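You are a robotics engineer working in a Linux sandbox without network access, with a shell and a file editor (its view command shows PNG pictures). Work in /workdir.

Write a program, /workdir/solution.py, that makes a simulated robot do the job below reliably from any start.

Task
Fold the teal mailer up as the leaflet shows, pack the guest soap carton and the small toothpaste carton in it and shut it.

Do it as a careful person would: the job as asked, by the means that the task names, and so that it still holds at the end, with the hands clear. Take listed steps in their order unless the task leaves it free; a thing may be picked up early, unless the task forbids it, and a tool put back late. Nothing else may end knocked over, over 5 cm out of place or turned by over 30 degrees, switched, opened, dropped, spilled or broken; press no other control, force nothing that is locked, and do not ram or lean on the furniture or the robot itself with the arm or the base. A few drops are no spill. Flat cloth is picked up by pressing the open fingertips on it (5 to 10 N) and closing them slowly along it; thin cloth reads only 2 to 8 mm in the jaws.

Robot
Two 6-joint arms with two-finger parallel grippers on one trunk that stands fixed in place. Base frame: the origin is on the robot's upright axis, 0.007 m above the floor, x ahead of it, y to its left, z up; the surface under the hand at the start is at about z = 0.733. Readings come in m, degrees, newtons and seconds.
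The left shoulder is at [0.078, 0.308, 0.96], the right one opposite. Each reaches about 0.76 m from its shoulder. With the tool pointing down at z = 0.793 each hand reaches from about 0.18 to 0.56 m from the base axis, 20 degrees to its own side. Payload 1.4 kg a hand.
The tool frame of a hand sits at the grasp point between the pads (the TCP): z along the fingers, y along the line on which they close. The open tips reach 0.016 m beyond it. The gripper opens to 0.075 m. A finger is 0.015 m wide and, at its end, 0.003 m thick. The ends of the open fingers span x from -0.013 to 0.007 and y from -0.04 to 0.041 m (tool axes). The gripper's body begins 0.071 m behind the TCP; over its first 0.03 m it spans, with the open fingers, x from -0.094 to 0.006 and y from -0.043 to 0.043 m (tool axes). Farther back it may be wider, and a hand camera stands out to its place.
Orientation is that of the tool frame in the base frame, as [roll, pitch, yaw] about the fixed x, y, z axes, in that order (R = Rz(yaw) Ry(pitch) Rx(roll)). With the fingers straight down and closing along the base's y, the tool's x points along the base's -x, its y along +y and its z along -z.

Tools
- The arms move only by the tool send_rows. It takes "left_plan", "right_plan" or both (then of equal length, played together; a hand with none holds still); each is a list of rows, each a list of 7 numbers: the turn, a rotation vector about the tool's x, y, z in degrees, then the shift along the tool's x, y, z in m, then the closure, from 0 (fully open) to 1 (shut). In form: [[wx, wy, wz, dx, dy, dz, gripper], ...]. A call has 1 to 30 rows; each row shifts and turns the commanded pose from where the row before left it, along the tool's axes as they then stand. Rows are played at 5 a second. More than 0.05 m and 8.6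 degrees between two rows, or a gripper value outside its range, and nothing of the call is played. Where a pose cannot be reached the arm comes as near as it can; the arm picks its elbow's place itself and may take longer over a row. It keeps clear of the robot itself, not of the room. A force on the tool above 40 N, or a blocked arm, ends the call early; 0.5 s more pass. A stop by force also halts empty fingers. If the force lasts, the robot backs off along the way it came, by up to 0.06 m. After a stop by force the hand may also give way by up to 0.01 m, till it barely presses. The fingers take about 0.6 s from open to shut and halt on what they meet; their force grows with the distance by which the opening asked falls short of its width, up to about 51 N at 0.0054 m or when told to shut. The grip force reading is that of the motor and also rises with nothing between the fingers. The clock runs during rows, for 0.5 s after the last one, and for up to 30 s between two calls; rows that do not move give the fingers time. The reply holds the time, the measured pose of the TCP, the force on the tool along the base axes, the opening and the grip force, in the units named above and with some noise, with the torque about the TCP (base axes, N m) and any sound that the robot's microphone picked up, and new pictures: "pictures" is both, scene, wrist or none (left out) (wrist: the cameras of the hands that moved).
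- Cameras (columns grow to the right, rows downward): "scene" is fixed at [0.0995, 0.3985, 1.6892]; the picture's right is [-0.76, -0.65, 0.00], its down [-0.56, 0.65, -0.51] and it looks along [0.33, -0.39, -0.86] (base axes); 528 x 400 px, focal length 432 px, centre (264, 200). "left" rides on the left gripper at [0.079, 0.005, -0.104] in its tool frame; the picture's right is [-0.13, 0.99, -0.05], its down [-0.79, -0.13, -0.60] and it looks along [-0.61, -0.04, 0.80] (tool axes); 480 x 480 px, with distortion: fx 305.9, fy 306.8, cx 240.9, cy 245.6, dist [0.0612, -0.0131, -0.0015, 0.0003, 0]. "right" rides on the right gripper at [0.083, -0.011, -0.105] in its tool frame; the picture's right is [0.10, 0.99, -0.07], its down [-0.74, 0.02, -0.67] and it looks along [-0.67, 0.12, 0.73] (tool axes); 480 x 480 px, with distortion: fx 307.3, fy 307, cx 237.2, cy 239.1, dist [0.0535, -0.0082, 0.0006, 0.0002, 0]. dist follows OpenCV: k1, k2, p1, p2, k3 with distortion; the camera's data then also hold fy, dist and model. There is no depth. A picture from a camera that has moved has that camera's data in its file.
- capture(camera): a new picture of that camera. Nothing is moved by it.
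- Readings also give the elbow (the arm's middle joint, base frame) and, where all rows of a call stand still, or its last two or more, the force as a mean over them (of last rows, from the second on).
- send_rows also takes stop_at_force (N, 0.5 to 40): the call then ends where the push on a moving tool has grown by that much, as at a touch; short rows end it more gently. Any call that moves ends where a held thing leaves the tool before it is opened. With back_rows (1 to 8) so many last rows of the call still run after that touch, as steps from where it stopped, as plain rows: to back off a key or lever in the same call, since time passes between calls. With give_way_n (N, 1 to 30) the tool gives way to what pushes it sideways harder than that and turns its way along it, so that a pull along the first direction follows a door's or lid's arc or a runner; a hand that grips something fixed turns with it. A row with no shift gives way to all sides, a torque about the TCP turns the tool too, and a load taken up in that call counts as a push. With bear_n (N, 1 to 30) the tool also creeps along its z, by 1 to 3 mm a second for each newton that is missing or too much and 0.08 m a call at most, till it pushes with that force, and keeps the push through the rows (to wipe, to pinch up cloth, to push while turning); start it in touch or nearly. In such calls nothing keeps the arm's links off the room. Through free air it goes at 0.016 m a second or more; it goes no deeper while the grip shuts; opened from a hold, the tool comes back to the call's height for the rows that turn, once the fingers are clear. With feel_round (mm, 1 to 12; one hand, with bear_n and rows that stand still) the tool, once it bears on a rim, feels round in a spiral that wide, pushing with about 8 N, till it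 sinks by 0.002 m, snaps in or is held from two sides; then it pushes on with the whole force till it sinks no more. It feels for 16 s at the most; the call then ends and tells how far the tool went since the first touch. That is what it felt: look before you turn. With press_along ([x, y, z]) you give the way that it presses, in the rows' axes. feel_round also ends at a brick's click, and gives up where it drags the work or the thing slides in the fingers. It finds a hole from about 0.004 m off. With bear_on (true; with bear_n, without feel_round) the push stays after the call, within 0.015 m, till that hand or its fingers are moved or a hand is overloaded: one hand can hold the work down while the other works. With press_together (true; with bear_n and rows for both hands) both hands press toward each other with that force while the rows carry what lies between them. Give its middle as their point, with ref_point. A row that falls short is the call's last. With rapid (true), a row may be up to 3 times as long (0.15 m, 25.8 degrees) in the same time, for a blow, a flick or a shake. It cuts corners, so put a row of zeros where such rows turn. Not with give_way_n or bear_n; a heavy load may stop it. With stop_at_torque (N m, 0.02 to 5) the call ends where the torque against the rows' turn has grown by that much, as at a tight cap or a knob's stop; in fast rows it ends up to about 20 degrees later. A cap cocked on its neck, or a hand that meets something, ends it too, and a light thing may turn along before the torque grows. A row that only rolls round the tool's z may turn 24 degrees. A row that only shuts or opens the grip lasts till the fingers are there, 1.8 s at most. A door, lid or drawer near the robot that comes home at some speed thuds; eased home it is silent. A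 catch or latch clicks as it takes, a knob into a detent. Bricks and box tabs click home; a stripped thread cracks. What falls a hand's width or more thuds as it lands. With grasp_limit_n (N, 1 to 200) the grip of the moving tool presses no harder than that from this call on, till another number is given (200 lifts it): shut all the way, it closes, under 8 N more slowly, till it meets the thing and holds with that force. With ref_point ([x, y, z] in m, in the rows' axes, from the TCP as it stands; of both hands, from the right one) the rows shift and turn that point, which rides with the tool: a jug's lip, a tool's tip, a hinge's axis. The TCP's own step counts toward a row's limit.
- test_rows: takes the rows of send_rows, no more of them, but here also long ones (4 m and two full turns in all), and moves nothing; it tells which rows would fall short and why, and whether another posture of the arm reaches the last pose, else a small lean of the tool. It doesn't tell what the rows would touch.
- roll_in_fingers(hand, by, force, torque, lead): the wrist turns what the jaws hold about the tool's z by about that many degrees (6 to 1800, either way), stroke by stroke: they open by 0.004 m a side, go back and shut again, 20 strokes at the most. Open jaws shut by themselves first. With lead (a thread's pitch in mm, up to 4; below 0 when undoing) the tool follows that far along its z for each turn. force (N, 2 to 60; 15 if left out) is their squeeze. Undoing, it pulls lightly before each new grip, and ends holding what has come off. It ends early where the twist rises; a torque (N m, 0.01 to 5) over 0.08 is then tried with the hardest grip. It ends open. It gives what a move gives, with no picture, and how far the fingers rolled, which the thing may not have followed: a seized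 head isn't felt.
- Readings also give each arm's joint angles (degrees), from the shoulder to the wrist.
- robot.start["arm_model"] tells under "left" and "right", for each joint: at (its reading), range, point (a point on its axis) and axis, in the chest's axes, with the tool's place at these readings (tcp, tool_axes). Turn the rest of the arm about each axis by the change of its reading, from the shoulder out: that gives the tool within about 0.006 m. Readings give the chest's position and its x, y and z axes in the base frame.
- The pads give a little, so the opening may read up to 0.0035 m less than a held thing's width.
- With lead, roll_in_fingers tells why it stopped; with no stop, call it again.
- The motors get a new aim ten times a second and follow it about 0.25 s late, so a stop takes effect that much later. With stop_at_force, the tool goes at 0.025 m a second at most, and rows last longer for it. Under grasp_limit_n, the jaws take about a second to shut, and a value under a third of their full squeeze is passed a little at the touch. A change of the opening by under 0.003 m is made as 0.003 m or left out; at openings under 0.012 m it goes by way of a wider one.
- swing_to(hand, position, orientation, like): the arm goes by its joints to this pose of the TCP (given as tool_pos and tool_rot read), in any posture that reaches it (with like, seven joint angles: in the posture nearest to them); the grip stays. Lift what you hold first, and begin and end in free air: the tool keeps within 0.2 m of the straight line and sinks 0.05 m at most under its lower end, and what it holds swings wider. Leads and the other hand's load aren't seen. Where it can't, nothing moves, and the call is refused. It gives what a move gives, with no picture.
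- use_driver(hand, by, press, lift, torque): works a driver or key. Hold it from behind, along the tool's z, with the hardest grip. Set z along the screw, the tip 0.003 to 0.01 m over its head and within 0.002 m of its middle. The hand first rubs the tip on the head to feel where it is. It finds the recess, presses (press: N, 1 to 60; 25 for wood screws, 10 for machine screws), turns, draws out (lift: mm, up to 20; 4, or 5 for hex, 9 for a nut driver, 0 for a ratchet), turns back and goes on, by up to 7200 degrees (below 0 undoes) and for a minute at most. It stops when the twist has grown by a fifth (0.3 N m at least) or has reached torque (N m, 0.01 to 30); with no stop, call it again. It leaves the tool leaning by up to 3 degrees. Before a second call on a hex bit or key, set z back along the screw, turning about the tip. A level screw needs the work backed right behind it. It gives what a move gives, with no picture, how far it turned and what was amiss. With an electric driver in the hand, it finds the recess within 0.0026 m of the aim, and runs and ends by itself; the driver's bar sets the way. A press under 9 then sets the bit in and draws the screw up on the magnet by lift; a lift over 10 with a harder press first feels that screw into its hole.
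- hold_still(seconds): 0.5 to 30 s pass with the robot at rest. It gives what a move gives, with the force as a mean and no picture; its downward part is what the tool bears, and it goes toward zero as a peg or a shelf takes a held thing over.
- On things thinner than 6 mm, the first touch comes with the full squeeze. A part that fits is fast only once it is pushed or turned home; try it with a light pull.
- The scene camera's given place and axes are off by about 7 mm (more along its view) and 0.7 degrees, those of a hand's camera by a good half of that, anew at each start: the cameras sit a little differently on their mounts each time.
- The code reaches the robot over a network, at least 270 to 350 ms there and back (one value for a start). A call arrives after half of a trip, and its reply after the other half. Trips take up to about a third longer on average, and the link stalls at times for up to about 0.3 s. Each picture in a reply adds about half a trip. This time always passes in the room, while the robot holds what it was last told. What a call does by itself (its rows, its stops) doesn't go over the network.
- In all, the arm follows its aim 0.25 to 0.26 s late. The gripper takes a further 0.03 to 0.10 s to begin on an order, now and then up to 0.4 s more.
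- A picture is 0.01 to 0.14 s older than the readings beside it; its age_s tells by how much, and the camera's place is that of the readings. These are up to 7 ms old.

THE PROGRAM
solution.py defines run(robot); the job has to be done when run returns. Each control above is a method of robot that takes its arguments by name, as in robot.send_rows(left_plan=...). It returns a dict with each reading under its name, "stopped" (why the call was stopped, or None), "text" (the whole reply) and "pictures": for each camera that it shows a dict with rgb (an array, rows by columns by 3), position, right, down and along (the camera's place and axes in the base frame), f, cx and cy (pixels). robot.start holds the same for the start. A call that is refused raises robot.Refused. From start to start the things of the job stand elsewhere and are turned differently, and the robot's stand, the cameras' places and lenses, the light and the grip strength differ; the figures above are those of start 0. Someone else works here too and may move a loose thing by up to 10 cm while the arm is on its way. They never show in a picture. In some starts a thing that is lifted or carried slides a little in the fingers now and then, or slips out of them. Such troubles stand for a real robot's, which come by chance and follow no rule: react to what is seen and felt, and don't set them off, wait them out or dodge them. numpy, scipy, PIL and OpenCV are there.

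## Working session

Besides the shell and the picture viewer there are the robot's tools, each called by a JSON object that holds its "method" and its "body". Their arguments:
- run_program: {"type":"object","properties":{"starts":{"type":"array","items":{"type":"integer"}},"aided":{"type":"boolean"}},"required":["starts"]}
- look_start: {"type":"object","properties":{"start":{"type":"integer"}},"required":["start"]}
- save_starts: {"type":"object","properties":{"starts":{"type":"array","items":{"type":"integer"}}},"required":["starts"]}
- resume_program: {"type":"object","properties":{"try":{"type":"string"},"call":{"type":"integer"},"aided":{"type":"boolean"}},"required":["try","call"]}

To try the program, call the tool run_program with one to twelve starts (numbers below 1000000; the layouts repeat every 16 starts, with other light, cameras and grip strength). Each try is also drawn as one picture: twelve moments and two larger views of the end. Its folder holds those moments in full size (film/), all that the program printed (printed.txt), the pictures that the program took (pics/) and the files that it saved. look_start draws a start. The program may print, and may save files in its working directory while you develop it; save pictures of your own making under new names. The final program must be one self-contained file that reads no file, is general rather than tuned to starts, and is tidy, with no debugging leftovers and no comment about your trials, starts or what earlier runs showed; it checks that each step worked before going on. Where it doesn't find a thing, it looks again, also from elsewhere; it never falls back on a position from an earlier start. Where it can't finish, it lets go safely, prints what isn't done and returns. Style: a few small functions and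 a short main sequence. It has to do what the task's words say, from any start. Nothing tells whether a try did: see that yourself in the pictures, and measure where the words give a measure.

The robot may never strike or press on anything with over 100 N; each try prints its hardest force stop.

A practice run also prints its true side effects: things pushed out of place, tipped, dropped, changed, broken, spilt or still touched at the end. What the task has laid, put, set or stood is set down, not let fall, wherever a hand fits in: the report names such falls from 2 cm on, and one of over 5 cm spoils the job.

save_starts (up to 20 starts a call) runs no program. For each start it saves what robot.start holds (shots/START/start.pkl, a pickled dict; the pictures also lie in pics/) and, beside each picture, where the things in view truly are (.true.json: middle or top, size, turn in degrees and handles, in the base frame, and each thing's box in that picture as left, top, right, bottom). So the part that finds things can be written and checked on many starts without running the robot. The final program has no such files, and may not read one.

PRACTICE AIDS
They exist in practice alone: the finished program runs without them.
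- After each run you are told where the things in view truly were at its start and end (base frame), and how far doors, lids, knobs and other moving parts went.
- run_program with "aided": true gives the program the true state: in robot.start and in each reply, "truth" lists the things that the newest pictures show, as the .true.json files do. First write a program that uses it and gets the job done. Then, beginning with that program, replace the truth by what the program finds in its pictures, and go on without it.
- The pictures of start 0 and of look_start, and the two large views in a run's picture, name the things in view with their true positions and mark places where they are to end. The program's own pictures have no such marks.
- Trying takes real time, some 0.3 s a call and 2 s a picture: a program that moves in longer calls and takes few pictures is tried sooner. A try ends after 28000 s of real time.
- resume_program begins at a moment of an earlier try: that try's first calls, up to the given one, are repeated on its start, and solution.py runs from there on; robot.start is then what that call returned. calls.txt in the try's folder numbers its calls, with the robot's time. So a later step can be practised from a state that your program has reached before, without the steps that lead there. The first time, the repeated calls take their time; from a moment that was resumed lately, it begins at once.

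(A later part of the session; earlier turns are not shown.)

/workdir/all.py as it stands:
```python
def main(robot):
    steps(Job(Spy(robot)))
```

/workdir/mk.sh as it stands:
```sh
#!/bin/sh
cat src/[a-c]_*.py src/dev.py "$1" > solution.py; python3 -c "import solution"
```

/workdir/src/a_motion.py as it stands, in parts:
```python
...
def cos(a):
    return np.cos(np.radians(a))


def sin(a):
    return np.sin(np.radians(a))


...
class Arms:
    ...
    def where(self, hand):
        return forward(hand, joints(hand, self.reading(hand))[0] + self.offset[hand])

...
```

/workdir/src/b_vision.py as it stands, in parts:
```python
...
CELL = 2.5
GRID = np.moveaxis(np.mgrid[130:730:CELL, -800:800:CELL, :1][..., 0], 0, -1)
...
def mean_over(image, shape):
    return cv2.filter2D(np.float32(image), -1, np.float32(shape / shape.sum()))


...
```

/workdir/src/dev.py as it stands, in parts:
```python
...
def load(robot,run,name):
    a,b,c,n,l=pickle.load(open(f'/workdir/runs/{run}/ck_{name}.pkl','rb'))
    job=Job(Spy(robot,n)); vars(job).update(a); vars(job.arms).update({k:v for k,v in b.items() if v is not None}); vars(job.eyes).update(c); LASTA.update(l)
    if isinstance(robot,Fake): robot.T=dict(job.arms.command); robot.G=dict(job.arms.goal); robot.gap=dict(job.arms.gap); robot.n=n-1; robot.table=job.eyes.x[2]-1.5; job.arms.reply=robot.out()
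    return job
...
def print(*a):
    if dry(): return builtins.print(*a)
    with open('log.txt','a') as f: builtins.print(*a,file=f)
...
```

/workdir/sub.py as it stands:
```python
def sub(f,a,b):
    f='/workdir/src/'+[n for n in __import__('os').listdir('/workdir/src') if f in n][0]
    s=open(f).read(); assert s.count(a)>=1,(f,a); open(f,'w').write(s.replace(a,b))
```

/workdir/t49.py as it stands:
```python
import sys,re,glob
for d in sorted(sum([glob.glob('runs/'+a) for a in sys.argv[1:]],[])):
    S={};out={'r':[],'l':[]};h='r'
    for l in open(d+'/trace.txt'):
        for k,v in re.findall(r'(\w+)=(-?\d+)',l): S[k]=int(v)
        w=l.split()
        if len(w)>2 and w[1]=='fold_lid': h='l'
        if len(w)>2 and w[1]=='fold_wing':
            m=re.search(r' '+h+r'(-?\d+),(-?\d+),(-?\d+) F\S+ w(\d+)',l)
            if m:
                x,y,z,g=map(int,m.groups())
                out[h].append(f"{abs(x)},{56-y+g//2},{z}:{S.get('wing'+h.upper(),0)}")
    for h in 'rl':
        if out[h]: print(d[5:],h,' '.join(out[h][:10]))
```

{"method": "resume_program", "body": {"try": "087_start51", "call": 368, "aided": true}}

```text
start 51: the program ran to its end; ended at 953 s after 73 calls; force stops 0; side effects: none; picture: runs/088_start51/film.png
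truly, at the start (base frame, m): teal mailer middle [0.33, 0.089, 0.741], turned -35.0 degrees; guest soap carton middle [0.34, 0.378, 0.749], turned 134.0 degrees; teal mailer inside top [0.332, 0.092, 0.742], turned -35.0 degrees; small toothpaste carton middle [0.429, -0.298, 0.749], turned -176.0 degrees; teal mailer right front ear middle [0.375, -0.048, 0.741], turned to -0.0 degrees (shut 90.0, open 0.0); teal mailer front wall middle [0.28, 0.017, 0.741], turned to 0.0 degrees (shut 90.0, open 0.0); teal mailer right outer wall middle [0.432, 0.017, 0.741], turned to -0.0 degrees (shut 90.0, open 0.0); teal mailer right wall top middle [0.461, -0.003, 0.741], turned to 0.0 degrees (shut 90.0, open 0.0); teal mailer right inner wall middle [0.489, -0.022, 0.741], turned to 0.0 degrees (shut 90.0, open 0.0); teal mailer left front ear middle [0.186, 0.083, 0.741], turned to -0.0 degrees (shut 90.0, open 0.0); teal mailer right back ear middle [0.474, 0.094, 0.741], turned to 0.0 degrees (shut 90.0, open 0.0); teal mailer back wall middle [0.38, 0.161, 0.741], turned to -0.0 degrees (shut 90.0, open 0.0); teal mailer left outer wall middle [0.227, 0.16, 0.741], turned to -0.0 degrees (shut 90.0, open 0.0); teal mailer left lid wing middle [0.343, 0.292, 0.741], turned to 0.0 degrees (shut 90.0, open 0.0); teal mailer left wall top middle [0.199, 0.18, 0.741], turned to 0.0 degrees (shut 90.0, open 0.0); teal mailer left back ear middle [0.285, 0.225, 0.741], turned to 0.0 degrees (shut 90.0, open 0.0)
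truly, at the end (base frame, m): teal mailer right wall top middle [0.429, -0.084, 0.804], turned to 83.1 degrees (shut 90.0, open 0.0); teal mailer left wall top middle [0.423, 0.096, 0.804], turned to 86.2 degrees (shut 90.0, open 0.0); teal mailer right outer wall middle [0.429, -0.088, 0.773], turned to 89.6 degrees (shut 90.0, open 0.0); teal mailer right inner wall middle [0.429, -0.08, 0.774], turned to 96.2 degrees (shut 90.0, open 0.0); teal mailer left outer wall middle [0.423, 0.099, 0.773], turned to 89.6 degrees (shut 90.0, open 0.0); teal mailer lid middle [0.426, 0.006, 0.802], turned to 91.3 degrees (shut 90.0, open 0.0); teal mailer front wall middle [0.369, 0.004, 0.772], turned to 89.3 degrees (shut 90.0, open 0.0); mailer leaflet middle [0.732, 0.118, 0.872], turned -83.0 degrees
truly, parts that move: teal mailer right front ear turns from 90 (shut) to 0 (open) degrees: -0 at the start, -25.1 to 162.8 on the way, 89.5 at the end; teal mailer front wall turns from 90 (shut) to 0 (open) degrees: 0 at the start, 0 to 147 on the way, 89.3 at the end; teal mailer right outer wall turns from 90 (shut) to 0 (open) degrees: -0 at the start, -0 to 90.4 on the way, 89.6 at the end; teal mailer right wall top turns from 90 (shut) to 0 (open) degrees: 0 at the start, 0 to 98.5 on the way, 83.1 at the end; teal mailer right inner wall turns from 90 (shut) to 0 (open) degrees: 0 at the start, 0 to 106 on the way, 96.2 at the end; teal mailer left front ear turns from 90 (shut) to 0 (open) degrees: -0 at the start, -25.1 to 164.1 on the way, 89.5 at the end; teal mailer right back ear turns from 90 (shut) to 0 (open) degrees: 0 at the start, -16.2 to 152 on the way, 89.5 at the end; teal mailer back wall turns from 90 (shut) to 0 (open) degrees: -0 at the start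, -0 to 143.5 on the way, 91.1 at the end
```

```bash
cd /workdir && python3 t49.py '088*'; cut -c1-200 runs/088_start51/log.txt; cat t53.out; grep fold_wing runs/088_start51/trace.txt | cut -c1-140 | tail -12
```

```text
088_start51 r 165,28,111:0 121,1,108:8 118,17,110:17 115,29,110:31 110,34,110:44 101,34,115:56 89,36,114:77 78,40,114:95 66,37,115:115 58,23,114:138
088_start51 l 170,29,111:0 124,2,108:10 122,20,108:27 116,30,109:48 112,25,113:51 103,29,115:66 90,36,115:90 81,35,115:104 68,32,117:125 60,17,116:149
[372] look s53/59 l100/114 r145/163 [420   5 -85] err[-1  5  0] flap=3/1
[385] look r70/88 s83/88 [421   1 -84] err[0 3 0] flap=72/71
[399] look l107/131 s28/29 [421  10 -87] err[-2  5  0] flap=69/71 wingR=173/172
[420] look s42/49 l141/163 r154/175 [427  14 -88] err[0 5 0] back=91/91 lid=28/27 wingR=105/103 wingL=106/103
require flap 70 29/39
require wing+ 105 24/31 wing- 106 25/25
== ck 9 call 420
tops [63.5 63.  63.  62.8] None
== ck 10 call 441
soap false 0.44 083_start35:041(417,-317) 0.43 087_start61:026(727,-305) 0.42 079_start25:041(405,-432) 0.42 079_start21:041(330,-307) 0.42 077_start6:029(727,-107) 0.42 087_start53:041(330,-307) 0.41 087_start51:041(415,-320) 0.40 083_start44:035(540,-365)
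 scans 1:1.36/0.39 25:1.41/0.42 58:1.32/0.30 61:1.46/0.43 42:1.19/0.15 17:1.36/0.32 53:1.46/0.42 9:1.44/0.37 15:1.39/0.33 21:1.54/0.42
 close 5:0.74/0.02 2:0.99/-0.09 50:1.14/0.09 23:1.15/-0.40 42:1.17/-0.32 35:1.17/-0.25 34:1.19/0.09 14:1.20/-0.38 32:1.26/0.01 8:1.28/-0.25
tooth false 0.93 079_start21:031(727,285) 0.86 077_start3:034(727,282) 0.86 077_start3:029(172,-317) 0.83 077_start1:038(380,-427) 0.75 083_start34:037(200,552) 0.74 087_start61:037(210,582) 0.73 077_start1:032(370,-385) 0.69 083_start42:040(705,-22)
 scans 58:0.89/0.56 35:1.01/0.68 34:1.08/0.75 21:1.28/0.93 1:1.19/0.83 62:1.03/0.66 53:0.95/0.52 25:0.87/0.42 37:1.09/0.64 44:0.84/0.38
 close 53:0.50/0.15 44:0.70/-0.29 28:0.74/0.03 15:0.75/-0.10 21:0.79/-0.02 58:0.79/-0.14 62:0.80/-0.14 51:0.82/-0.26 16:0.84/-0.30 25:0.84/-0.09
395 fold_wing l-69,55,110 F-1,-1,-0 w2 r52,53,112 F-1,2,0 w5 X=419 Y=0 px=401 py=-10 sx=449 sy=3 wingR=172
397 fold_wing l-170,57,111 F2,1,-1 w60
400 fold_wing l-124,54,108 F0,-1,-0 w0 Y=7 py=-2 pz=752 sy=9 wingL=10
401 fold_wing l-122,49,108 F1,-3,1 w26 r55,57,112 F1,3,1 w5 X=419 px=401 sx=449 sy=11 wingL=27
402 fold_wing l-116,47,109 F2,-0,1 w42 r52,58,113 F1,1,1 w5 X=423 Y=9 px=405 py=0 pyaw=95 sx=452 syaw=-85 wingL=48 yaw=-85
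403 fold_wing l-112,57,113 F2,-1,1 w53 r51,58,113 F1,-0,1 w5 wingL=51
404 fold_wing l-103,58,115 F3,-0,0 w63 r51,58,113 F1,-0,1 w5 wingL=66
405 fold_wing l-90,53,115 F2,0,1 w66 r51,58,113 F1,-0,1 w5 wingL=90
406 fold_wing l-81,54,115 F3,1,-1 w66 r51,58,112 F1,-1,1 w5 wingL=104
407 fold_wing l-68,56,117 F2,1,-0 w64 r51,58,112 F1,-1,1 w5 wingL=125
408 fold_wing l-60,58,116 F3,1,0 w39 r51,58,113 F1,-2,1 w5 X=424 Y=11 pyaw=93 sx=454 syaw=-87 wingL=149 yaw=-87
409 fold_wing l-55,56,115 F2,0,-2 w6 r54,61,112 F2,-1,1 w5 X=427 Y=9 px=408 sx=456 wingL=172
```

```bash
cd /workdir && python3 - <<'E'
import pickle,numpy as np
A=pickle.load(open('scores.pkl','rb'));B=pickle.load(open('scores2.pkl','rb'))
for a,b in zip(A,B):
    if a[3]:
        d=np.array(b[4][2:])-a[4][2:]; h=np.radians(a[4][1]); u,v=d@[np.cos(h),np.sin(h)],d@[-np.sin(h),np.cos(h)]
        if np.hypot(u,v)>3 or a[4][1]!=b[4][1]: print(a[:2],'%.0f %.0f'%(u,v),b[4][1]-a[4][1])
E
python3 - <<'E'
import sys; sys.path.insert(0,'/workdir')
from sub import sub
sub('vision','''        """Score, heading and place of the best printed patch of a carton's size and tint with bare table round it."""
        x, y = np.mgrid[-95:96:CELL, -95:96:CELL]
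        ring = abs(np.hypot(x, y) - 83) < 12
        clutter = 1 - mean_over(self.bare, ring) / (mean_over(self.known, ring) + .03)
''','''        """Score, heading and place of the best patch with a carton's size, tint and print, and bare table round it."""
        x, y = np.mgrid[-95:96:CELL, -95:96:CELL]
        ring = abs(np.hypot(x, y) - 83) < 12
        clutter = 1 - mean_over(self.bare, ring) / (mean_over(self.known, ring) + .03) + (abs(GRID[..., 0] - 455) > 235)
''')
sub('vision','''        best = (-np.inf,)
        for heading in range(-90, 90, 5):
            out = np.maximum(abs(x * cos(heading) + y * sin(heading)) - carton.length / 2,
                             abs(y * cos(heading) - x * sin(heading)) - carton.width / 2)
''','''        ink = np.interp(self.colour[1] @ carton.tint, [-1, 1, 4, 6], [-1, 1, 1, -1]) * bright[1]
        stain = np.where(self.known, abs(top), .3)
        best = (-np.inf,)
        for heading in range(-90, 90, 5):
            along, across = abs(x * cos(heading) + y * sin(heading)), abs(y * cos(heading) - x * sin(heading))
            out = np.maximum(along - carton.length / 2, across - carton.width / 2)
''')
sub('vision','''            score = mean_over(top + solid + square, inside) / 2 - mean_over(solid, rim) - clutter - blank
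''','''            lettering = mean_over(ink, (along < 30) & (across < 8)) - mean_over(stain, (abs(along - carton.length / 2 - 8) < 12) & (across < 14))
            score = (mean_over(top + solid + square, inside) + lettering) / 2 - mean_over(solid, rim) - clutter - blank
''')
sub('vision','if score > .45 else','if score > .4 else')
E
./mk.sh all.py; python3 remap.py t 087_start53:58 087_start53:79 077_start1:38 083_start34:37
```

```text
('tooth', '073_start0:315') 3 -1 0
('tooth', '074_start1:048') -10 1 0
('soap', '073_start2:029') -12 1 85
('tooth', '073_start8:041') 3 -1 0
('soap', '074_start11:035') 0 0 -5
('soap', '074_start14:035') 0 0 5
('tooth', '074_start15:035') -5 -1 0
('tooth', '079_start17:056') 3 1 -5
('soap', '079_start20:043') 0 0 5
('tooth', '079_start21:057') -3 -2 0
('soap', '079_start23:043') -0 -2 -5
('tooth', '079_start25:337') 1 6 -5
('tooth', '079_start26:056') 1 -2 5
('soap', '079_start27:043') 4 0 -5
('tooth', '079_start28:057') -0 4 0
('soap', '083_start34:044') 0 0 -5
('tooth', '083_start35:056') 3 5 0
('soap', '083_start36:043') 0 0 5
('tooth', '083_start37:058') 5 -1 0
('tooth', '083_start44:057') 8 6 -5
('tooth', '087_start48:357') 1 -2 5
('tooth', '087_start51:056') 2 -3 0
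('tooth', '087_start53:058') 4 4 0
('soap', '087_start55:043') 0 0 -5
('tooth', '087_start58:056') 4 3 0
('tooth', '087_start61:335') 3 2 -5
087_start53:58 [   0.5   15.   335.  -292.5] ([0.341, -0.29, 0.758], -168.0)
087_start53:79 [   0.6   15.   330.  -295. ] ([0.341, -0.29, 0.758], -168.0)
077_start1:38 [   0.8  -75.   380.  -427.5] ([0.527, -0.141, 0.751], 20.0)
083_start34:37 [  0.5 -15.  220.  550. ] ([0.374, -0.641, 0.759], -125.0)
```

View /workdir/v/a.png

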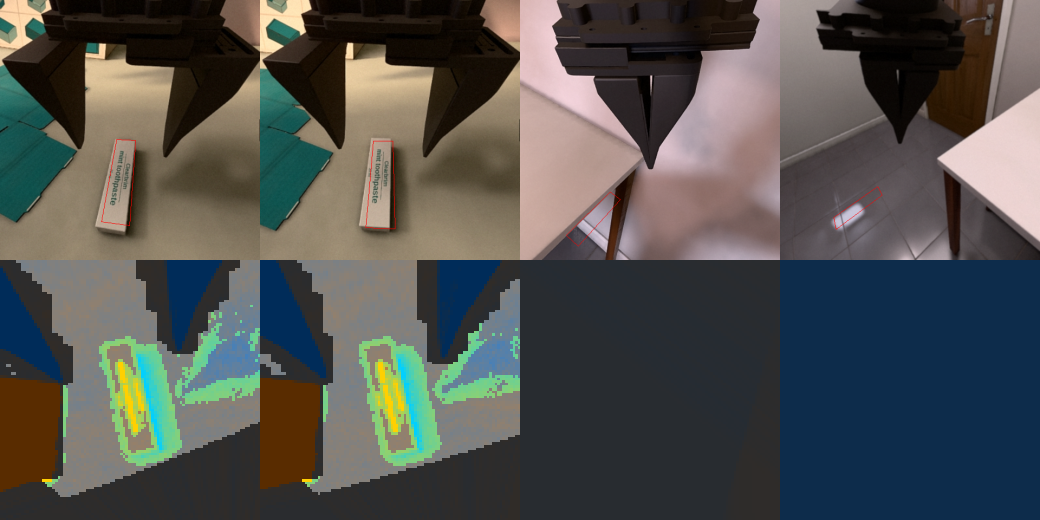

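{"method": "run_program", "body": {"starts": [64,65,66,67,68,69,70,71,72,73], "aided": true}}

```text
start 64: the program ran to its end; ended at 945 s after 440 calls; force stops 0; side effects: none; picture: runs/089_start64/film.png
truly, at the start (base frame, m): teal mailer middle [0.444, -0.121, 0.735], turned -132.0 degrees; guest soap carton middle [0.484, 0.201, 0.742], turned -151.0 degrees; teal mailer inside top [0.447, -0.124, 0.736], turned -132.0 degrees; small toothpaste carton middle [0.358, -0.4, 0.743], turned -116.0 degrees; teal mailer right inner wall middle [0.316, -0.266, 0.735], turned to 0.0 degrees (shut 90.0, open 0.0); teal mailer right wall top middle [0.338, -0.241, 0.735], turned to 0.0 degrees (shut 90.0, open 0.0); teal mailer right back ear middle [0.433, -0.264, 0.735], turned to 0.0 degrees (shut 90.0, open 0.0); teal mailer right outer wall middle [0.362, -0.214, 0.735], turned to -0.0 degrees (shut 90.0, open 0.0); teal mailer right lid wing middle [0.506, -0.316, 0.735], turned to 0.0 degrees (shut 90.0, open 0.0); teal mailer right front ear middle [0.303, -0.149, 0.735], turned to -0.0 degrees (shut 90.0, open 0.0)
truly, at the end (base frame, m): teal mailer middle [0.434, 0.003, 0.735], turned -90.0 degrees; teal mailer right wall top middle [0.434, -0.087, 0.798], turned to 84.3 degrees (shut 90.0, open 0.0); teal mailer left wall top middle [0.434, 0.093, 0.798], turned to 88.7 degrees (shut 90.0, open 0.0); teal mailer right outer wall middle [0.434, -0.09, 0.767], turned to 89.6 degrees (shut 90.0, open 0.0); teal mailer right inner wall middle [0.434, -0.083, 0.768], turned to 95.0 degrees (shut 90.0, open 0.0); teal mailer left outer wall middle [0.434, 0.097, 0.767], turned to 89.6 degrees (shut 90.0, open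 0.0); teal mailer left lid wing middle [0.435, 0.08, 0.773], turned to 103.2 degrees (shut 90.0, open 0.0); teal mailer lid middle [0.434, 0.003, 0.796], turned to 91.3 degrees (shut 90.0, open 0.0); teal mailer front wall middle [0.377, 0.003, 0.766], turned to 89.3 degrees (shut 90.0, open 0.0); teal mailer back wall middle [0.49, 0.003, 0.767], turned to 91.1 degrees (shut 90.0, open 0.0); mailer leaflet middle [0.829, -0.133, 0.866], turned -95.0 degrees
truly, parts that move: teal mailer right inner wall turns from 90 (shut) to 0 (open) degrees: 0 at the start, 0 to 110.5 on the way, 95 at the end; teal mailer right wall top turns from 90 (shut) to 0 (open) degrees: 0 at the start, 0 to 98.4 on the way, 84.3 at the end; teal mailer right back ear turns from 90 (shut) to 0 (open) degrees: 0 at the start, -18.1 to 150.8 on the way, 89.5 at the end; teal mailer right outer wall turns from 90 (shut) to 0 (open) degrees: -0 at the start, -0 to 90.4 on the way, 89.6 at the end; teal mailer right lid wing turns from 90 (shut) to 0 (open) degrees: 0 at the start, -1.2 to 172 on the way, 103.2 at the end; teal mailer right front ear turns from 90 (shut) to 0 (open) degrees: -0 at the start, -21.3 to 157.1 on the way, 89.5 at the end; teal mailer back wall turns from 90 (shut) to 0 (open) degrees: -0 at the start, -0 to 144.3 on the way, 91.1 at the end; teal mailer lid turns from 90 (shut) to 0 (open) degrees: -0 at the start, -6.1 to 91.3 on the way, 91.3 at the end

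start 65: the program ran to its end; ended at 965 s after 428 calls; force stops 0; side effects: none; picture: runs/089_start65/film.png
truly, at the start (base frame, m): teal mailer middle [0.503, 0.091, 0.741], turned -8.0 degrees; guest soap carton middle [0.384, 0.393, 0.75], turned 153.0 degrees; teal mailer inside top [0.504, 0.095, 0.743], turned -8.0 degrees; small toothpaste carton middle [0.527, -0.141, 0.751], turned 20.0 degrees; teal mailer left lid wing middle [0.425, 0.28, 0.741], turned to 0.0 degrees (shut 90.0, open 0.0); teal mailer tuck flap middle [0.541, 0.346, 0.741], turned to -0.0 degrees (shut 90.0, open 0.0); teal mailer left back ear middle [0.402, 0.194, 0.741], turned to 0.0 degrees (shut 90.0, open 0.0); teal mailer lid middle [0.529, 0.264, 0.741], turned to -0.0 degrees (shut 90.0, open 0.0)
truly, at the end (base frame, m): teal mailer middle [0.432, 0.0, 0.741], turned -95.0 degrees; teal mailer left wall top middle [0.44, 0.089, 0.805], turned to 84.8 degrees (shut 90.0, open 0.0); teal mailer right wall top middle [0.424, -0.09, 0.805], turned to 82.9 degrees (shut 90.0, open 0.0); teal mailer right outer wall middle [0.424, -0.094, 0.773], turned to 89.6 degrees (shut 90.0, open 0.0); teal mailer left outer wall middle [0.44, 0.093, 0.773], turned to 89.6 degrees (shut 90.0, open 0.0); teal mailer lid middle [0.432, 0.0, 0.802], turned to 91.3 degrees (shut 90.0, open 0.0); teal mailer front wall middle [0.375, 0.005, 0.773], turned to 89.2 degrees (shut 90.0, open 0.0)
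truly, parts that move: teal mailer left lid wing turns from 90 (shut) to 0 (open) degrees: 0 at the start, -1.3 to 172 on the way, 103.2 at the end; teal mailer tuck flap turns from 90 (shut) to 0 (open) degrees: -0 at the start, -0 to 131.5 on the way, 88.3 at the end; teal mailer left back ear turns from 90 (shut) to 0 (open) degrees: 0 at the start, -14.2 to 155.1 on the way, 89.5 at the end; teal mailer lid turns from 90 (shut) to 0 (open) degrees: -0 at the start, -1.5 to 91.3 on the way, 91.3 at the end; teal mailer left inner wall turns from 90 (shut) to 0 (open) degrees: 0 at the start, 0 to 106.1 on the way, 94.5 at the end; teal mailer left wall top turns from 90 (shut) to 0 (open) degrees: 0 at the start, 0 to 99.5 on the way, 84.8 at the end; teal mailer left outer wall turns from 90 (shut) to 0 (open) degrees: -0 at the start, -0 to 90.4 on the way, 89.6 at the end; teal mailer back wall turns from 90 (shut) to 0 (open) degrees: -0 at the start, -0 to 142.9 on the way, 91.2 at the end

start 66: the program ran to its end; ended at 1252 s after 529 calls; force stops 0; side effects: none; picture: runs/089_start66/film.png
truly, at the start (base frame, m): teal mailer middle [0.47, -0.225, 0.75], turned -137.0 degrees; guest soap carton middle [0.525, 0.029, 0.758], turned 96.0 degrees; teal mailer inside top [0.473, -0.228, 0.751], turned -137.0 degrees; small toothpaste carton middle [0.374, -0.641, 0.759], turned -125.0 degrees; teal mailer right inner wall middle [0.329, -0.358, 0.75], turned to 0.0 degrees (shut 90.0, open 0.0); teal mailer right wall top middle [0.354, -0.334, 0.75], turned to 0.0 degrees (shut 90.0, open 0.0); teal mailer right outer wall middle [0.379, -0.311, 0.75], turned to -0.0 degrees (shut 90.0, open 0.0); teal mailer right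 back ear middle [0.446, -0.367, 0.75], turned to 0.0 degrees (shut 90.0, open 0.0); teal mailer right front ear middle [0.327, -0.241, 0.75], turned to -0.0 degrees (shut 90.0, open 0.0)
truly, at the end (base frame, m): teal mailer middle [0.407, 0.005, 0.75], turned -88.0 degrees; guest soap carton middle [0.408, 0.007, 0.761], turned -88.0 degrees; teal mailer inside top [0.411, 0.005, 0.751], turned -88.0 degrees; small toothpaste carton middle [0.374, -0.641, 0.759], turned -125.0 degrees; teal mailer right lid wing middle [0.471, -0.098, 0.868], turned to -0.3 degrees (shut 90.0, open 0.0); teal mailer right wall top middle [0.411, -0.085, 0.813], turned to 83.4 degrees (shut 90.0, open 0.0); teal mailer left lid wing middle [0.462, 0.112, 0.868], turned to -0.3 degrees (shut 90.0, open 0.0); teal mailer right front ear middle [0.379, -0.087, 0.78], turned to 89.5 degrees (shut 90.0, open 0.0); teal mailer right outer wall middle [0.411, -0.089, 0.781], turned to 89.6 degrees (shut 90.0, open 0.0); teal mailer left wall top middle [0.403, 0.095, 0.813], turned to 80.6 degrees (shut 90.0, open 0.0); teal mailer right inner wall middle [0.411, -0.082, 0.783], turned to 95.9 degrees (shut 90.0, open 0.0); teal mailer left outer wall middle [0.403, 0.098, 0.781], turned to 89.6 degrees (shut 90.0, open 0.0); teal mailer right back ear middle [0.443, -0.084, 0.78], turned to 89.5 degrees (shut 90.0, open 0.0); teal mailer tuck flap middle [0.469, 0.007, 0.95], turned to 0.9 degrees (shut 90.0, open 0.0); teal mailer front wall middle [0.35, 0.002, 0.781], turned to 89.2 degrees (shut 90.0, open 0.0); teal mailer lid middle [0.466, 0.007, 0.868], turned to -1.1 degrees (shut 90.0, open 0.0)
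truly, parts that move: teal mailer right inner wall turns from 90 (shut) to 0 (open) degrees: 0 at the start, 0 to 108.8 on the way, 95.9 at the end; teal mailer right wall top turns from 90 (shut) to 0 (open) degrees: 0 at the start, 0 to 98.4 on the way, 83.4 at the end; teal mailer right outer wall turns from 90 (shut) to 0 (open) degrees: -0 at the start, -0 to 90.4 on the way, 89.6 at the end; teal mailer right back ear turns from 90 (shut) to 0 (open) degrees: 0 at the start, -12.2 to 151 on the way, 89.5 at the end; teal mailer right front ear turns from 90 (shut) to 0 (open) degrees: -0 at the start, -28.1 to 164.8 on the way, 89.5 at the end; teal mailer right lid wing turns from 90 (shut) to 0 (open) degrees: 0 at the start, -0.3 to 0 on the way, -0.3 at the end; teal mailer back wall turns from 90 (shut) to 0 (open) degrees: -0 at the start, -0.1 to 142 on the way, 89.1 at the end; teal mailer front wall turns from 90 (shut) to 0 (open) degrees: 0 at the start, -0.4 to 148.5 on the way, 89.2 at the end
EXC Trouble('the soap cannot be picked up') [('steps', 1658), ('<lambda>', 1392), ('pack', 939), ('pick', 866)]

start 67: the program ran to its end; ended at 924 s after 441 calls; force stops 0; side effects: none; picture: runs/089_start67/film.png
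truly, at the start (base frame, m): teal mailer middle [0.33, 0.088, 0.741], turned -35.0 degrees; guest soap carton middle [0.341, 0.377, 0.749], turned 134.0 degrees; teal mailer inside top [0.332, 0.092, 0.742], turned -35.0 degrees; small toothpaste carton middle [0.429, -0.298, 0.749], turned -176.0 degrees; teal mailer left back ear middle [0.285, 0.225, 0.741], turned to 0.0 degrees (shut 90.0, open 0.0); teal mailer left outer wall middle [0.227, 0.16, 0.741], turned to -0.0 degrees (shut 90.0, open 0.0); teal mailer back wall middle [0.38, 0.161, 0.741], turned to -0.0 degrees (shut 90.0, open 0.0); teal mailer left wall top middle [0.199, 0.18, 0.741], turned to 0.0 degrees (shut 90.0, open 0.0); teal mailer left inner wall middle [0.171, 0.199, 0.741], turned to 0.0 degrees (shut 90.0, open 0.0); teal mailer left lid wing middle [0.343, 0.292, 0.741], turned to 0.0 degrees (shut 90.0, open 0.0); teal mailer left front ear middle [0.186, 0.083, 0.741], turned to -0.0 degrees (shut 90.0, open 0.0); teal mailer lid middle [0.43, 0.232, 0.741], turned to -0.0 degrees (shut 90.0, open 0.0); teal mailer front wall middle [0.28, 0.017, 0.741], turned to 0.0 degrees (shut 90.0, open 0.0); teal mailer right back ear middle [0.474, 0.094, 0.741], turned to 0.0 degrees (shut 90.0, open 0.0); teal mailer right outer wall middle [0.432, 0.017, 0.741], turned to -0.0 degrees (shut 90.0, open 0.0); teal mailer right lid wing middle [0.516, 0.172, 0.741], turned to 0.0 degrees (shut 90.0, open 0.0)
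truly, at the end (base frame, m): teal mailer middle [0.421, -0.002, 0.741], turned -91.0 degrees; teal mailer left wall top middle [0.423, 0.088, 0.804], turned to 88.9 degrees (shut 90.0, open 0.0); teal mailer right wall top middle [0.419, -0.092, 0.804], turned to 82.4 degrees (shut 90.0, open 0.0); teal mailer left outer wall middle [0.423, 0.092, 0.773], turned to 89.6 degrees (shut 90.0, open 0.0); teal mailer right outer wall middle [0.419, -0.095, 0.773], turned to 89.6 degrees (shut 90.0, open 0.0); teal mailer right inner wall middle [0.42, -0.088, 0.774], turned to 96.8 degrees (shut 90.0, open 0.0); teal mailer lid middle [0.422, -0.002, 0.802], turned to 91.3 degrees (shut 90.0, open 0.0); teal mailer front wall middle [0.364, -0.001, 0.772], turned to 89.3 degrees (shut 90.0, open 0.0); mailer leaflet middle [0.733, 0.117, 0.872], turned -83.0 degrees
truly, parts that move: teal mailer left back ear turns from 90 (shut) to 0 (open) degrees: 0 at the start, -20.1 to 156.1 on the way, 89.5 at the end; teal mailer left outer wall turns from 90 (shut) to 0 (open) degrees: -0 at the start, -0 to 90.4 on the way, 89.6 at the end; teal mailer back wall turns from 90 (shut) to 0 (open) degrees: -0 at the start, -0 to 145.1 on the way, 91.1 at the end; teal mailer left wall top turns from 90 (shut) to 0 (open) degrees: 0 at the start, 0 to 99.2 on the way, 88.9 at the end; teal mailer left inner wall turns from 90 (shut) to 0 (open) degrees: 0 at the start, 0 to 106.3 on the way, 90.4 at the end; teal mailer left lid wing turns from 90 (shut) to 0 (open) degrees: 0 at the start, -1.4 to 172 on the way, 103.1 at the end; teal mailer left front ear turns from 90 (shut) to 0 (open) degrees: -0 at the start, -21.7 to 161.9 on the way, 89.5 at the end; teal mailer lid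 turns from 90 (shut) to 0 (open) degrees: -0 at the start, -6.9 to 91.3 on the way, 91.3 at the end

start 68: the program ran to its end; ended at 590 s after 279 calls; force stops 1, the hardest at 40 N; side effects: gift box left back ear is still touched; gift box right side is still touched; gift box right inner is still touched; picture: runs/089_start68/film.png
truly, at the start (base frame, m): teal mailer middle [0.442, -0.177, 0.747], turned -98.0 degrees; guest soap carton middle [0.471, 0.2, 0.755], turned 47.0 degrees; teal mailer inside top [0.446, -0.178, 0.748], turned -98.0 degrees; small toothpaste carton middle [0.475, -0.546, 0.755], turned -32.0 degrees; teal mailer right inner wall middle [0.414, -0.369, 0.747], turned to 0.0 degrees (shut 90.0, open 0.0); teal mailer right wall top middle [0.419, -0.335, 0.747], turned to 0.0 degrees (shut 90.0, open 0.0); teal mailer right front ear middle [0.34, -0.278, 0.747], turned to -0.0 degrees (shut 90.0, open 0.0); teal mailer right outer wall middle [0.424, -0.301, 0.747], turned to -0.0 degrees (shut 90.0, open 0.0)
truly, at the end (base frame, m): teal mailer middle [0.416, -0.003, 0.747], turned -92.0 degrees; small toothpaste carton middle [0.475, -0.546, 0.755], turned -32.0 degrees; teal mailer right inner wall middle [0.413, -0.09, 0.781], turned to 110.7 degrees (shut 90.0, open 0.0); teal mailer right outer wall middle [0.413, -0.097, 0.779], turned to 90.0 degrees (shut 90.0, open 0.0); teal mailer left back ear middle [0.452, 0.085, 0.779], turned to 91.3 degrees (shut 90.0, open 0.0); teal mailer right wall top middle [0.413, -0.093, 0.811], turned to 69.4 degrees (shut 90.0, open 0.0); teal mailer right front ear middle [0.38, -0.092, 0.778], turned to 89.5 degrees (shut 90.0, open 0.0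); teal mailer left front ear middle [0.385, 0.088, 0.779], turned to 89.1 degrees (shut 90.0, open 0.0); teal mailer left outer wall middle [0.42, 0.122, 0.748], turned to 0.6 degrees (shut 90.0, open 0.0); teal mailer left wall top middle [0.421, 0.156, 0.748], turned to 0.0 degrees (shut 90.0, open 0.0); teal mailer left lid wing middle [0.483, 0.1, 0.865], turned to -0.4 degrees (shut 90.0, open 0.0); teal mailer back wall middle [0.474, -0.005, 0.779], turned to 86.8 degrees (shut 90.0, open 0.0); teal mailer front wall middle [0.357, -0.001, 0.778], turned to 86.4 degrees (shut 90.0, open 0.0); teal mailer right lid wing middle [0.476, -0.111, 0.865], turned to 0.1 degrees (shut 90.0, open 0.0); teal mailer left inner wall middle [0.422, 0.191, 0.748], turned to 0.0 degrees (shut 90.0, open 0.0); teal mailer lid middle [0.48, -0.006, 0.865], turned to -0.8 degrees (shut 90.0, open 0.0)
truly, parts that move: teal mailer right inner wall turns from 90 (shut) to 0 (open) degrees: 0 at the start, 0 to 110.8 on the way, 110.7 at the end; teal mailer right wall top turns from 90 (shut) to 0 (open) degrees: 0 at the start, 0 to 98.4 on the way, 69.4 at the end; teal mailer right front ear turns from 90 (shut) to 0 (open) degrees: -0 at the start, -23.1 to 164.3 on the way, 89.5 at the end; teal mailer right outer wall turns from 90 (shut) to 0 (open) degrees: -0 at the start, -0 to 90.4 on the way, 90 at the end; teal mailer right back ear turns from 90 (shut) to 0 (open) degrees: 0 at the start, -19.6 to 151.7 on the way, 89.5 at the end; teal mailer front wall turns from 90 (shut) to 0 (open) degrees: 0 at the start, 0 to 146.3 on the way, 86.4 at the end; teal mailer back wall turns from 90 (shut) to 0 (open) degrees: -0 at the start, -0 to 144.9 on the way, 86.8 at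 the end; teal mailer right lid wing turns from 90 (shut) to 0 (open) degrees: 0 at the start, 0 to 0.1 on the way, 0.1 at the end
EXC Trouble('a move ended early: stopped in row 3 (left hand): the force on the tool passed its limit at 40 N (the readings are from after the stop); the commanded pose is now the measured one') [('steps', 1658), ('fold_sides', 1233), ('fold_side', 1224), ('_dev_tabs', 1654), ('seat_tabs', 1208), ('_dev_move', 1596), ('move', 235), ('send', 218)]

start 69: the program ran to its end; ended at 1002 s after 465 calls; force stops 0; side effects: none; picture: runs/089_start69/film.png
truly, at the start (base frame, m): teal mailer middle [0.334, 0.016, 0.749], turned -96.0 degrees; guest soap carton middle [0.343, 0.321, 0.758], turned -84.0 degrees; teal mailer inside top [0.338, 0.016, 0.751], turned -96.0 degrees; small toothpaste carton middle [0.341, -0.29, 0.758], turned -168.0 degrees; teal mailer right wall top middle [0.319, -0.143, 0.749], turned to 0.0 degrees (shut 90.0, open 0.0); teal mailer right outer wall middle [0.322, -0.108, 0.749], turned to -0.0 degrees (shut 90.0, open 0.0); teal mailer right inner wall middle [0.316, -0.177, 0.749], turned to 0.0 degrees (shut 90.0, open 0.0); teal mailer right front ear middle [0.237, -0.09, 0.749], turned to -0.0 degrees (shut 90.0, open 0.0); teal mailer right back ear middle [0.41, -0.106, 0.749], turned to 0.0 degrees (shut 90.0, open 0.0); teal mailer front wall middle [0.247, 0.025, 0.749], turned to 0.0 degrees (shut 90.0, open 0.0); teal mailer back wall middle [0.422, 0.008, 0.749], turned to -0.0 degrees (shut 90.0, open 0.0); teal mailer right lid wing middle [0.498, -0.105, 0.749], turned to 0.0 degrees (shut 90.0, open 0.0); teal mailer lid middle [0.508, 0.0, 0.749],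 turned to -0.0 degrees (shut 90.0, open 0.0); teal mailer left front ear middle [0.259, 0.139, 0.749], turned to -0.0 degrees (shut 90.0, open 0.0); teal mailer left outer wall middle [0.346, 0.141, 0.749], turned to -0.0 degrees (shut 90.0, open 0.0); teal mailer left back ear middle [0.432, 0.122, 0.749], turned to 0.0 degrees (shut 90.0, open 0.0)
truly, at the end (base frame, m): teal mailer middle [0.418, -0.009, 0.749], turned -92.0 degrees; teal mailer right wall top middle [0.416, -0.099, 0.813], turned to 83.3 degrees (shut 90.0, open 0.0); teal mailer left wall top middle [0.421, 0.081, 0.813], turned to 81.8 degrees (shut 90.0, open 0.0); teal mailer right outer wall middle [0.415, -0.102, 0.781], turned to 89.6 degrees (shut 90.0, open 0.0); teal mailer left outer wall middle [0.421, 0.085, 0.781], turned to 89.6 degrees (shut 90.0, open 0.0); teal mailer right inner wall middle [0.416, -0.095, 0.782], turned to 96.0 degrees (shut 90.0, open 0.0); teal mailer left inner wall middle [0.421, 0.077, 0.782], turned to 97.5 degrees (shut 90.0, open 0.0); teal mailer lid middle [0.419, -0.009, 0.81], turned to 91.3 degrees (shut 90.0, open 0.0); teal mailer front wall middle [0.361, -0.007, 0.781], turned to 89.3 degrees (shut 90.0, open 0.0); teal mailer back wall middle [0.474, -0.011, 0.781], turned to 91.1 degrees (shut 90.0, open 0.0); mailer leaflet middle [0.753, 0.109, 0.88], turned -84.0 degrees
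truly, parts that move: teal mailer right wall top turns from 90 (shut) to 0 (open) degrees: 0 at the start, 0 to 98 on the way, 83.3 at the end; teal mailer right outer wall turns from 90 (shut) to 0 (open) degrees: -0 at the start, -0 to 90.4 on the way, 89.6 at the end; teal mailer right inner wall turns from 90 (shut) to 0 (open) degrees: 0 at the start, 0 to 110.8 on the way, 96 at the end; teal mailer right front ear turns from 90 (shut) to 0 (open) degrees: -0 at the start, -13.2 to 165.1 on the way, 89.5 at the end; teal mailer right back ear turns from 90 (shut) to 0 (open) degrees: 0 at the start, -18.6 to 149.8 on the way, 89.5 at the end; teal mailer front wall turns from 90 (shut) to 0 (open) degrees: 0 at the start, 0 to 142.7 on the way, 89.3 at the end; teal mailer back wall turns from 90 (shut) to 0 (open) degrees: -0 at the start, -0 to 144.5 on the way, 91.1 at the end; teal mailer right lid wing turns from 90 (shut) to 0 (open) degrees: 0 at the start, -1.5 to 172 on the way, 103.2 at the end

start 70: the program ran to its end; ended at 958 s after 445 calls; force stops 0; side effects: none; picture: runs/089_start70/film.png
truly, at the start (base frame, m): teal mailer middle [0.465, -0.096, 0.745], turned -54.0 degrees; guest soap carton middle [0.391, 0.38, 0.753], turned -115.0 degrees; teal mailer inside top [0.468, -0.094, 0.747], turned -54.0 degrees; small toothpaste carton middle [0.417, -0.317, 0.754], turned 51.0 degrees; teal mailer right front ear middle [0.462, -0.24, 0.745], turned to -0.0 degrees (shut 90.0, open 0.0); teal mailer left inner wall middle [0.352, 0.062, 0.745], turned to 0.0 degrees (shut 90.0, open 0.0)
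truly, at the end (base frame, m): teal mailer middle [0.424, 0.0, 0.745], turned -93.0 degrees; teal mailer right wall top middle [0.42, -0.09, 0.809], turned to 82.4 degrees (shut 90.0, open 0.0); teal mailer left wall top middle [0.428, 0.09, 0.809], turned to 88.1 degrees (shut 90.0, open 0.0); teal mailer right outer wall middle [0.419, -0.093, 0.777], turned to 89.6 degrees (shut 90.0, open 0.0); teal mailer left outer wall middle [0.428, 0.093, 0.777], turned to 89.6 degrees (shut 90.0, open 0.0); teal mailer right inner wall middle [0.42, -0.086, 0.778], turned to 96.9 degrees (shut 90.0, open 0.0); teal mailer left inner wall middle [0.428, 0.086, 0.778], turned to 91.3 degrees (shut 90.0, open 0.0); teal mailer lid middle [0.424, 0.0, 0.806], turned to 91.3 degrees (shut 90.0, open 0.0); teal mailer front wall middle [0.367, 0.003, 0.777], turned to 89.3 degrees (shut 90.0, open 0.0); mailer leaflet middle [0.825, 0.079, 0.877], turned -82.0 degrees
truly, parts that move: teal mailer right front ear turns from 90 (shut) to 0 (open) degrees: -0 at the start, -23.6 to 162.2 on the way, 89.5 at the end; teal mailer left inner wall turns from 90 (shut) to 0 (open) degrees: 0 at the start, 0 to 109.4 on the way, 91.3 at the end; teal mailer front wall turns from 90 (shut) to 0 (open) degrees: 0 at the start, 0 to 146.5 on the way, 89.3 at the end; teal mailer right wall top turns from 90 (shut) to 0 (open) degrees: 0 at the start, 0 to 98.5 on the way, 82.4 at the end; teal mailer right outer wall turns from 90 (shut) to 0 (open) degrees: -0 at the start, -0 to 90.4 on the way, 89.6 at the end; teal mailer right inner wall turns from 90 (shut) to 0 (open) degrees: 0 at the start, 0 to 110.4 on the way, 96.9 at the end; teal mailer left front ear turns from 90 (shut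) to 0 (open) degrees: -0 at the start, -23.6 to 162.2 on the way, 89.5 at the end; teal mailer left wall top turns from 90 (shut) to 0 (open) degrees: 0 at the start, 0 to 99.2 on the way, 88.1 at the end

start 71: the program ran to its end; ended at 965 s after 440 calls; force stops 0; side effects: none; picture: runs/089_start71/film.png
truly, at the start (base frame, m): teal mailer middle [0.364, -0.065, 0.745], turned -102.0 degrees; guest soap carton middle [0.38, 0.273, 0.752], turned -175.0 degrees; teal mailer inside top [0.367, -0.066, 0.746], turned -102.0 degrees; small toothpaste carton middle [0.27, -0.404, 0.753], turned -104.0 degrees; teal mailer right inner wall middle [0.325, -0.255, 0.745], turned to 0.0 degrees (shut 90.0, open 0.0); teal mailer right wall top middle [0.332, -0.222, 0.745], turned to 0.0 degrees (shut 90.0, open 0.0); teal mailer left front ear middle [0.302, 0.065, 0.745], turned to -0.0 degrees (shut 90.0, open 0.0); teal mailer right outer wall middle [0.339, -0.188, 0.745], turned to -0.0 degrees (shut 90.0, open 0.0); teal mailer right front ear middle [0.256, -0.161, 0.745], turned to -0.0 degrees (shut 90.0, open 0.0); teal mailer front wall middle [0.278, -0.048, 0.745], turned to 0.0 degrees (shut 90.0, open 0.0); teal mailer left outer wall middle [0.389, 0.057, 0.745], turned to -0.0 degrees (shut 90.0, open 0.0); teal mailer right back ear middle [0.426, -0.195, 0.745], turned to 0.0 degrees (shut 90.0, open 0.0); teal mailer left wall top middle [0.395, 0.091, 0.745], turned to 0.0 degrees (shut 90.0, open 0.0); teal mailer left inner wall middle [0.402, 0.125, 0.745], turned to 0.0 degrees (shut 90.0, open 0.0); teal mailer left back ear middle [0.471, 0.03, 0.745], turned to 0.0 degrees (shut 90.0, open 0.0); teal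 mailer right lid wing middle [0.514, -0.203, 0.745], turned to 0.0 degrees (shut 90.0, open 0.0)
truly, at the end (base frame, m): teal mailer middle [0.389, 0.01, 0.745], turned -92.0 degrees; teal mailer left wall top middle [0.393, 0.1, 0.809], turned to 81.6 degrees (shut 90.0, open 0.0); teal mailer right wall top middle [0.386, -0.08, 0.808], turned to 84.0 degrees (shut 90.0, open 0.0); teal mailer left outer wall middle [0.393, 0.103, 0.777], turned to 89.6 degrees (shut 90.0, open 0.0); teal mailer right outer wall middle [0.385, -0.084, 0.777], turned to 89.6 degrees (shut 90.0, open 0.0); teal mailer right inner wall middle [0.386, -0.077, 0.778], turned to 95.3 degrees (shut 90.0, open 0.0); teal mailer lid middle [0.39, 0.01, 0.806], turned to 91.5 degrees (shut 90.0, open 0.0); teal mailer front wall middle [0.333, 0.012, 0.776], turned to 89.4 degrees (shut 90.0, open 0.0); mailer leaflet middle [0.774, -0.043, 0.876], turned -100.0 degrees
truly, parts that move: teal mailer right inner wall turns from 90 (shut) to 0 (open) degrees: 0 at the start, 0 to 110.4 on the way, 95.3 at the end; teal mailer right wall top turns from 90 (shut) to 0 (open) degrees: 0 at the start, 0 to 98.5 on the way, 84 at the end; teal mailer left front ear turns from 90 (shut) to 0 (open) degrees: -0 at the start, -20.1 to 164.7 on the way, 89.5 at the end; teal mailer right outer wall turns from 90 (shut) to 0 (open) degrees: -0 at the start, -0 to 90.4 on the way, 89.6 at the end; teal mailer right front ear turns from 90 (shut) to 0 (open) degrees: -0 at the start, -20.1 to 157.9 on the way, 89.5 at the end; teal mailer front wall turns from 90 (shut) to 0 (open) degrees: 0 at the start, 0 to 145.2 on the way, 89.4 at the end; teal mailer left outer wall turns from 90 (shut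) to 0 (open) degrees: -0 at the start, -0 to 90.4 on the way, 89.6 at the end; teal mailer right back ear turns from 90 (shut) to 0 (open) degrees: 0 at the start, -16.7 to 149.6 on the way, 89.5 at the end

start 72: the program ran to its end; ended at 969 s after 447 calls; force stops 0; side effects: none; picture: runs/089_start72/film.png
truly, at the start (base frame, m): teal mailer middle [0.43, 0.011, 0.748], turned -99.0 degrees; guest soap carton middle [0.453, 0.277, 0.756], turned 74.0 degrees; teal mailer inside top [0.434, 0.01, 0.75], turned -99.0 degrees; small toothpaste carton middle [0.395, -0.333, 0.756], turned -123.0 degrees; teal mailer left front ear middle [0.362, 0.138, 0.748], turned to -0.0 degrees (shut 90.0, open 0.0); teal mailer left wall top middle [0.455, 0.168, 0.748], turned to 0.0 degrees (shut 90.0, open 0.0); teal mailer left outer wall middle [0.449, 0.134, 0.748], turned to -0.0 degrees (shut 90.0, open 0.0); teal mailer left inner wall middle [0.46, 0.202, 0.748], turned to 0.0 degrees (shut 90.0, open 0.0); teal mailer front wall middle [0.343, 0.024, 0.748], turned to 0.0 degrees (shut 90.0, open 0.0); teal mailer left back ear middle [0.533, 0.11, 0.748], turned to 0.0 degrees (shut 90.0, open 0.0); teal mailer back wall middle [0.517, -0.003, 0.748], turned to -0.0 degrees (shut 90.0, open 0.0); teal mailer right front ear middle [0.326, -0.089, 0.748], turned to -0.0 degrees (shut 90.0, open 0.0); teal mailer left lid wing middle [0.619, 0.087, 0.748], turned to 0.0 degrees (shut 90.0, open 0.0); teal mailer right outer wall middle [0.41, -0.113, 0.748], turned to -0.0 degrees (shut 90.0, open 0.0); teal mailer right inner wall middle [0.399, -0.181, 0.748], turned to 0.0 degrees (shut 90.0, open 0.0); teal mailer lid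 middle [0.602, -0.017, 0.748], turned to -0.0 degrees (shut 90.0, open 0.0)
truly, at the end (base frame, m): teal mailer middle [0.428, -0.006, 0.748], turned -92.0 degrees; teal mailer right wall top middle [0.424, -0.096, 0.812], turned to 83.4 degrees (shut 90.0, open 0.0); teal mailer left wall top middle [0.431, 0.084, 0.812], turned to 84.2 degrees (shut 90.0, open 0.0); teal mailer right outer wall middle [0.424, -0.1, 0.78], turned to 89.6 degrees (shut 90.0, open 0.0); teal mailer right inner wall middle [0.424, -0.093, 0.781], turned to 95.9 degrees (shut 90.0, open 0.0); teal mailer right lid wing middle [0.426, -0.083, 0.786], turned to 103.2 degrees (shut 90.0, open 0.0); teal mailer left outer wall middle [0.431, 0.087, 0.78], turned to 89.6 degrees (shut 90.0, open 0.0); teal mailer left inner wall middle [0.431, 0.08, 0.781], turned to 95.2 degrees (shut 90.0, open 0.0); teal mailer lid middle [0.428, -0.006, 0.809], turned to 91.3 degrees (shut 90.0, open 0.0); teal mailer front wall middle [0.371, -0.004, 0.78], turned to 89.3 degrees (shut 90.0, open 0.0); mailer leaflet middle [0.827, -0.055, 0.88], turned -108.0 degrees
truly, parts that move: teal mailer left front ear turns from 90 (shut) to 0 (open) degrees: -0 at the start, -27.8 to 162.7 on the way, 89.5 at the end; teal mailer left wall top turns from 90 (shut) to 0 (open) degrees: 0 at the start, 0 to 98.9 on the way, 84.2 at the end; teal mailer left outer wall turns from 90 (shut) to 0 (open) degrees: -0 at the start, -0 to 90.4 on the way, 89.6 at the end; teal mailer left inner wall turns from 90 (shut) to 0 (open) degrees: 0 at the start, 0 to 110.7 on the way, 95.2 at the end; teal mailer front wall turns from 90 (shut) to 0 (open) degrees: 0 at the start, 0 to 148.3 on the way, 89.3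 at the end; teal mailer left back ear turns from 90 (shut) to 0 (open) degrees: 0 at the start, -14.3 to 153.2 on the way, 89.5 at the end; teal mailer back wall turns from 90 (shut) to 0 (open) degrees: -0 at the start, -0 to 142.9 on the way, 91.1 at the end; teal mailer right front ear turns from 90 (shut) to 0 (open) degrees: -0 at the start, -27.8 to 164.4 on the way, 89.5 at the end

start 73: the program ran to its end; ended at 965 s after 443 calls; force stops 0; side effects: none; picture: runs/089_start73/film.png
truly, at the start (base frame, m): teal mailer middle [0.424, -0.105, 0.736], turned -57.0 degrees; guest soap carton middle [0.49, 0.276, 0.745], turned -65.0 degrees; teal mailer inside top [0.428, -0.103, 0.738], turned -57.0 degrees; small toothpaste carton middle [0.415, -0.422, 0.746], turned -22.0 degrees; teal mailer front wall middle [0.351, -0.153, 0.736], turned to 0.0 degrees (shut 90.0, open 0.0); teal mailer right front ear middle [0.415, -0.248, 0.736], turned to -0.0 degrees (shut 90.0, open 0.0); teal mailer right outer wall middle [0.493, -0.21, 0.736], turned to -0.0 degrees (shut 90.0, open 0.0); teal mailer left front ear middle [0.289, -0.056, 0.736], turned to -0.0 degrees (shut 90.0, open 0.0); teal mailer right wall top middle [0.512, -0.239, 0.736], turned to 0.0 degrees (shut 90.0, open 0.0); teal mailer right inner wall middle [0.53, -0.267, 0.736], turned to 0.0 degrees (shut 90.0, open 0.0); teal mailer left outer wall middle [0.356, 0.0, 0.736], turned to -0.0 degrees (shut 90.0, open 0.0); teal mailer back wall middle [0.498, -0.057, 0.736], turned to -0.0 degrees (shut 90.0, open 0.0); teal mailer right back ear middle [0.56, -0.154, 0.736], turned to 0.0 degrees (shut 90.0, open 0.0); teal mailer left wall top middle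 [0.337, 0.029, 0.736], turned to 0.0 degrees (shut 90.0, open 0.0); teal mailer left inner wall middle [0.318, 0.058, 0.736], turned to 0.0 degrees (shut 90.0, open 0.0); teal mailer left back ear middle [0.434, 0.039, 0.736], turned to 0.0 degrees (shut 90.0, open 0.0)
truly, at the end (base frame, m): teal mailer middle [0.425, 0.005, 0.736], turned -89.0 degrees; teal mailer right wall top middle [0.426, -0.085, 0.8], turned to 82.6 degrees (shut 90.0, open 0.0); teal mailer left wall top middle [0.423, 0.095, 0.8], turned to 85.9 degrees (shut 90.0, open 0.0); teal mailer right outer wall middle [0.426, -0.088, 0.768], turned to 89.6 degrees (shut 90.0, open 0.0); teal mailer right inner wall middle [0.426, -0.081, 0.769], turned to 96.7 degrees (shut 90.0, open 0.0); teal mailer left outer wall middle [0.423, 0.099, 0.768], turned to 89.6 degrees (shut 90.0, open 0.0); teal mailer lid middle [0.425, 0.005, 0.797], turned to 91.3 degrees (shut 90.0, open 0.0); teal mailer front wall middle [0.368, 0.004, 0.768], turned to 89.2 degrees (shut 90.0, open 0.0); teal mailer back wall middle [0.481, 0.006, 0.768], turned to 91.1 degrees (shut 90.0, open 0.0); mailer leaflet middle [0.83, -0.051, 0.868], turned -96.0 degrees
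truly, parts that move: teal mailer front wall turns from 90 (shut) to 0 (open) degrees: 0 at the start, 0 to 145.1 on the way, 89.2 at the end; teal mailer right front ear turns from 90 (shut) to 0 (open) degrees: -0 at the start, -19.9 to 158.2 on the way, 89.5 at the end; teal mailer right outer wall turns from 90 (shut) to 0 (open) degrees: -0 at the start, -0 to 90.4 on the way, 89.6 at the end; teal mailer left front ear turns from 90 (shut) to 0 (open) degrees: -0 at the start, -19.9 to 164.7 on the way, 89.5 at the end; teal mailer right wall top turns from 90 (shut) to 0 (open) degrees: 0 at the start, 0 to 98.3 on the way, 82.6 at the end; teal mailer right inner wall turns from 90 (shut) to 0 (open) degrees: 0 at the start, 0 to 110.9 on the way, 96.7 at the end; teal mailer left outer wall turns from 90 (shut) to 0 (open) degrees: -0 at the start, -0 to 90.4 on the way, 89.6 at the end; teal mailer back wall turns from 90 (shut) to 0 (open) degrees: -0 at the start, -0 to 143.6 on the way, 91.1 at the end
```

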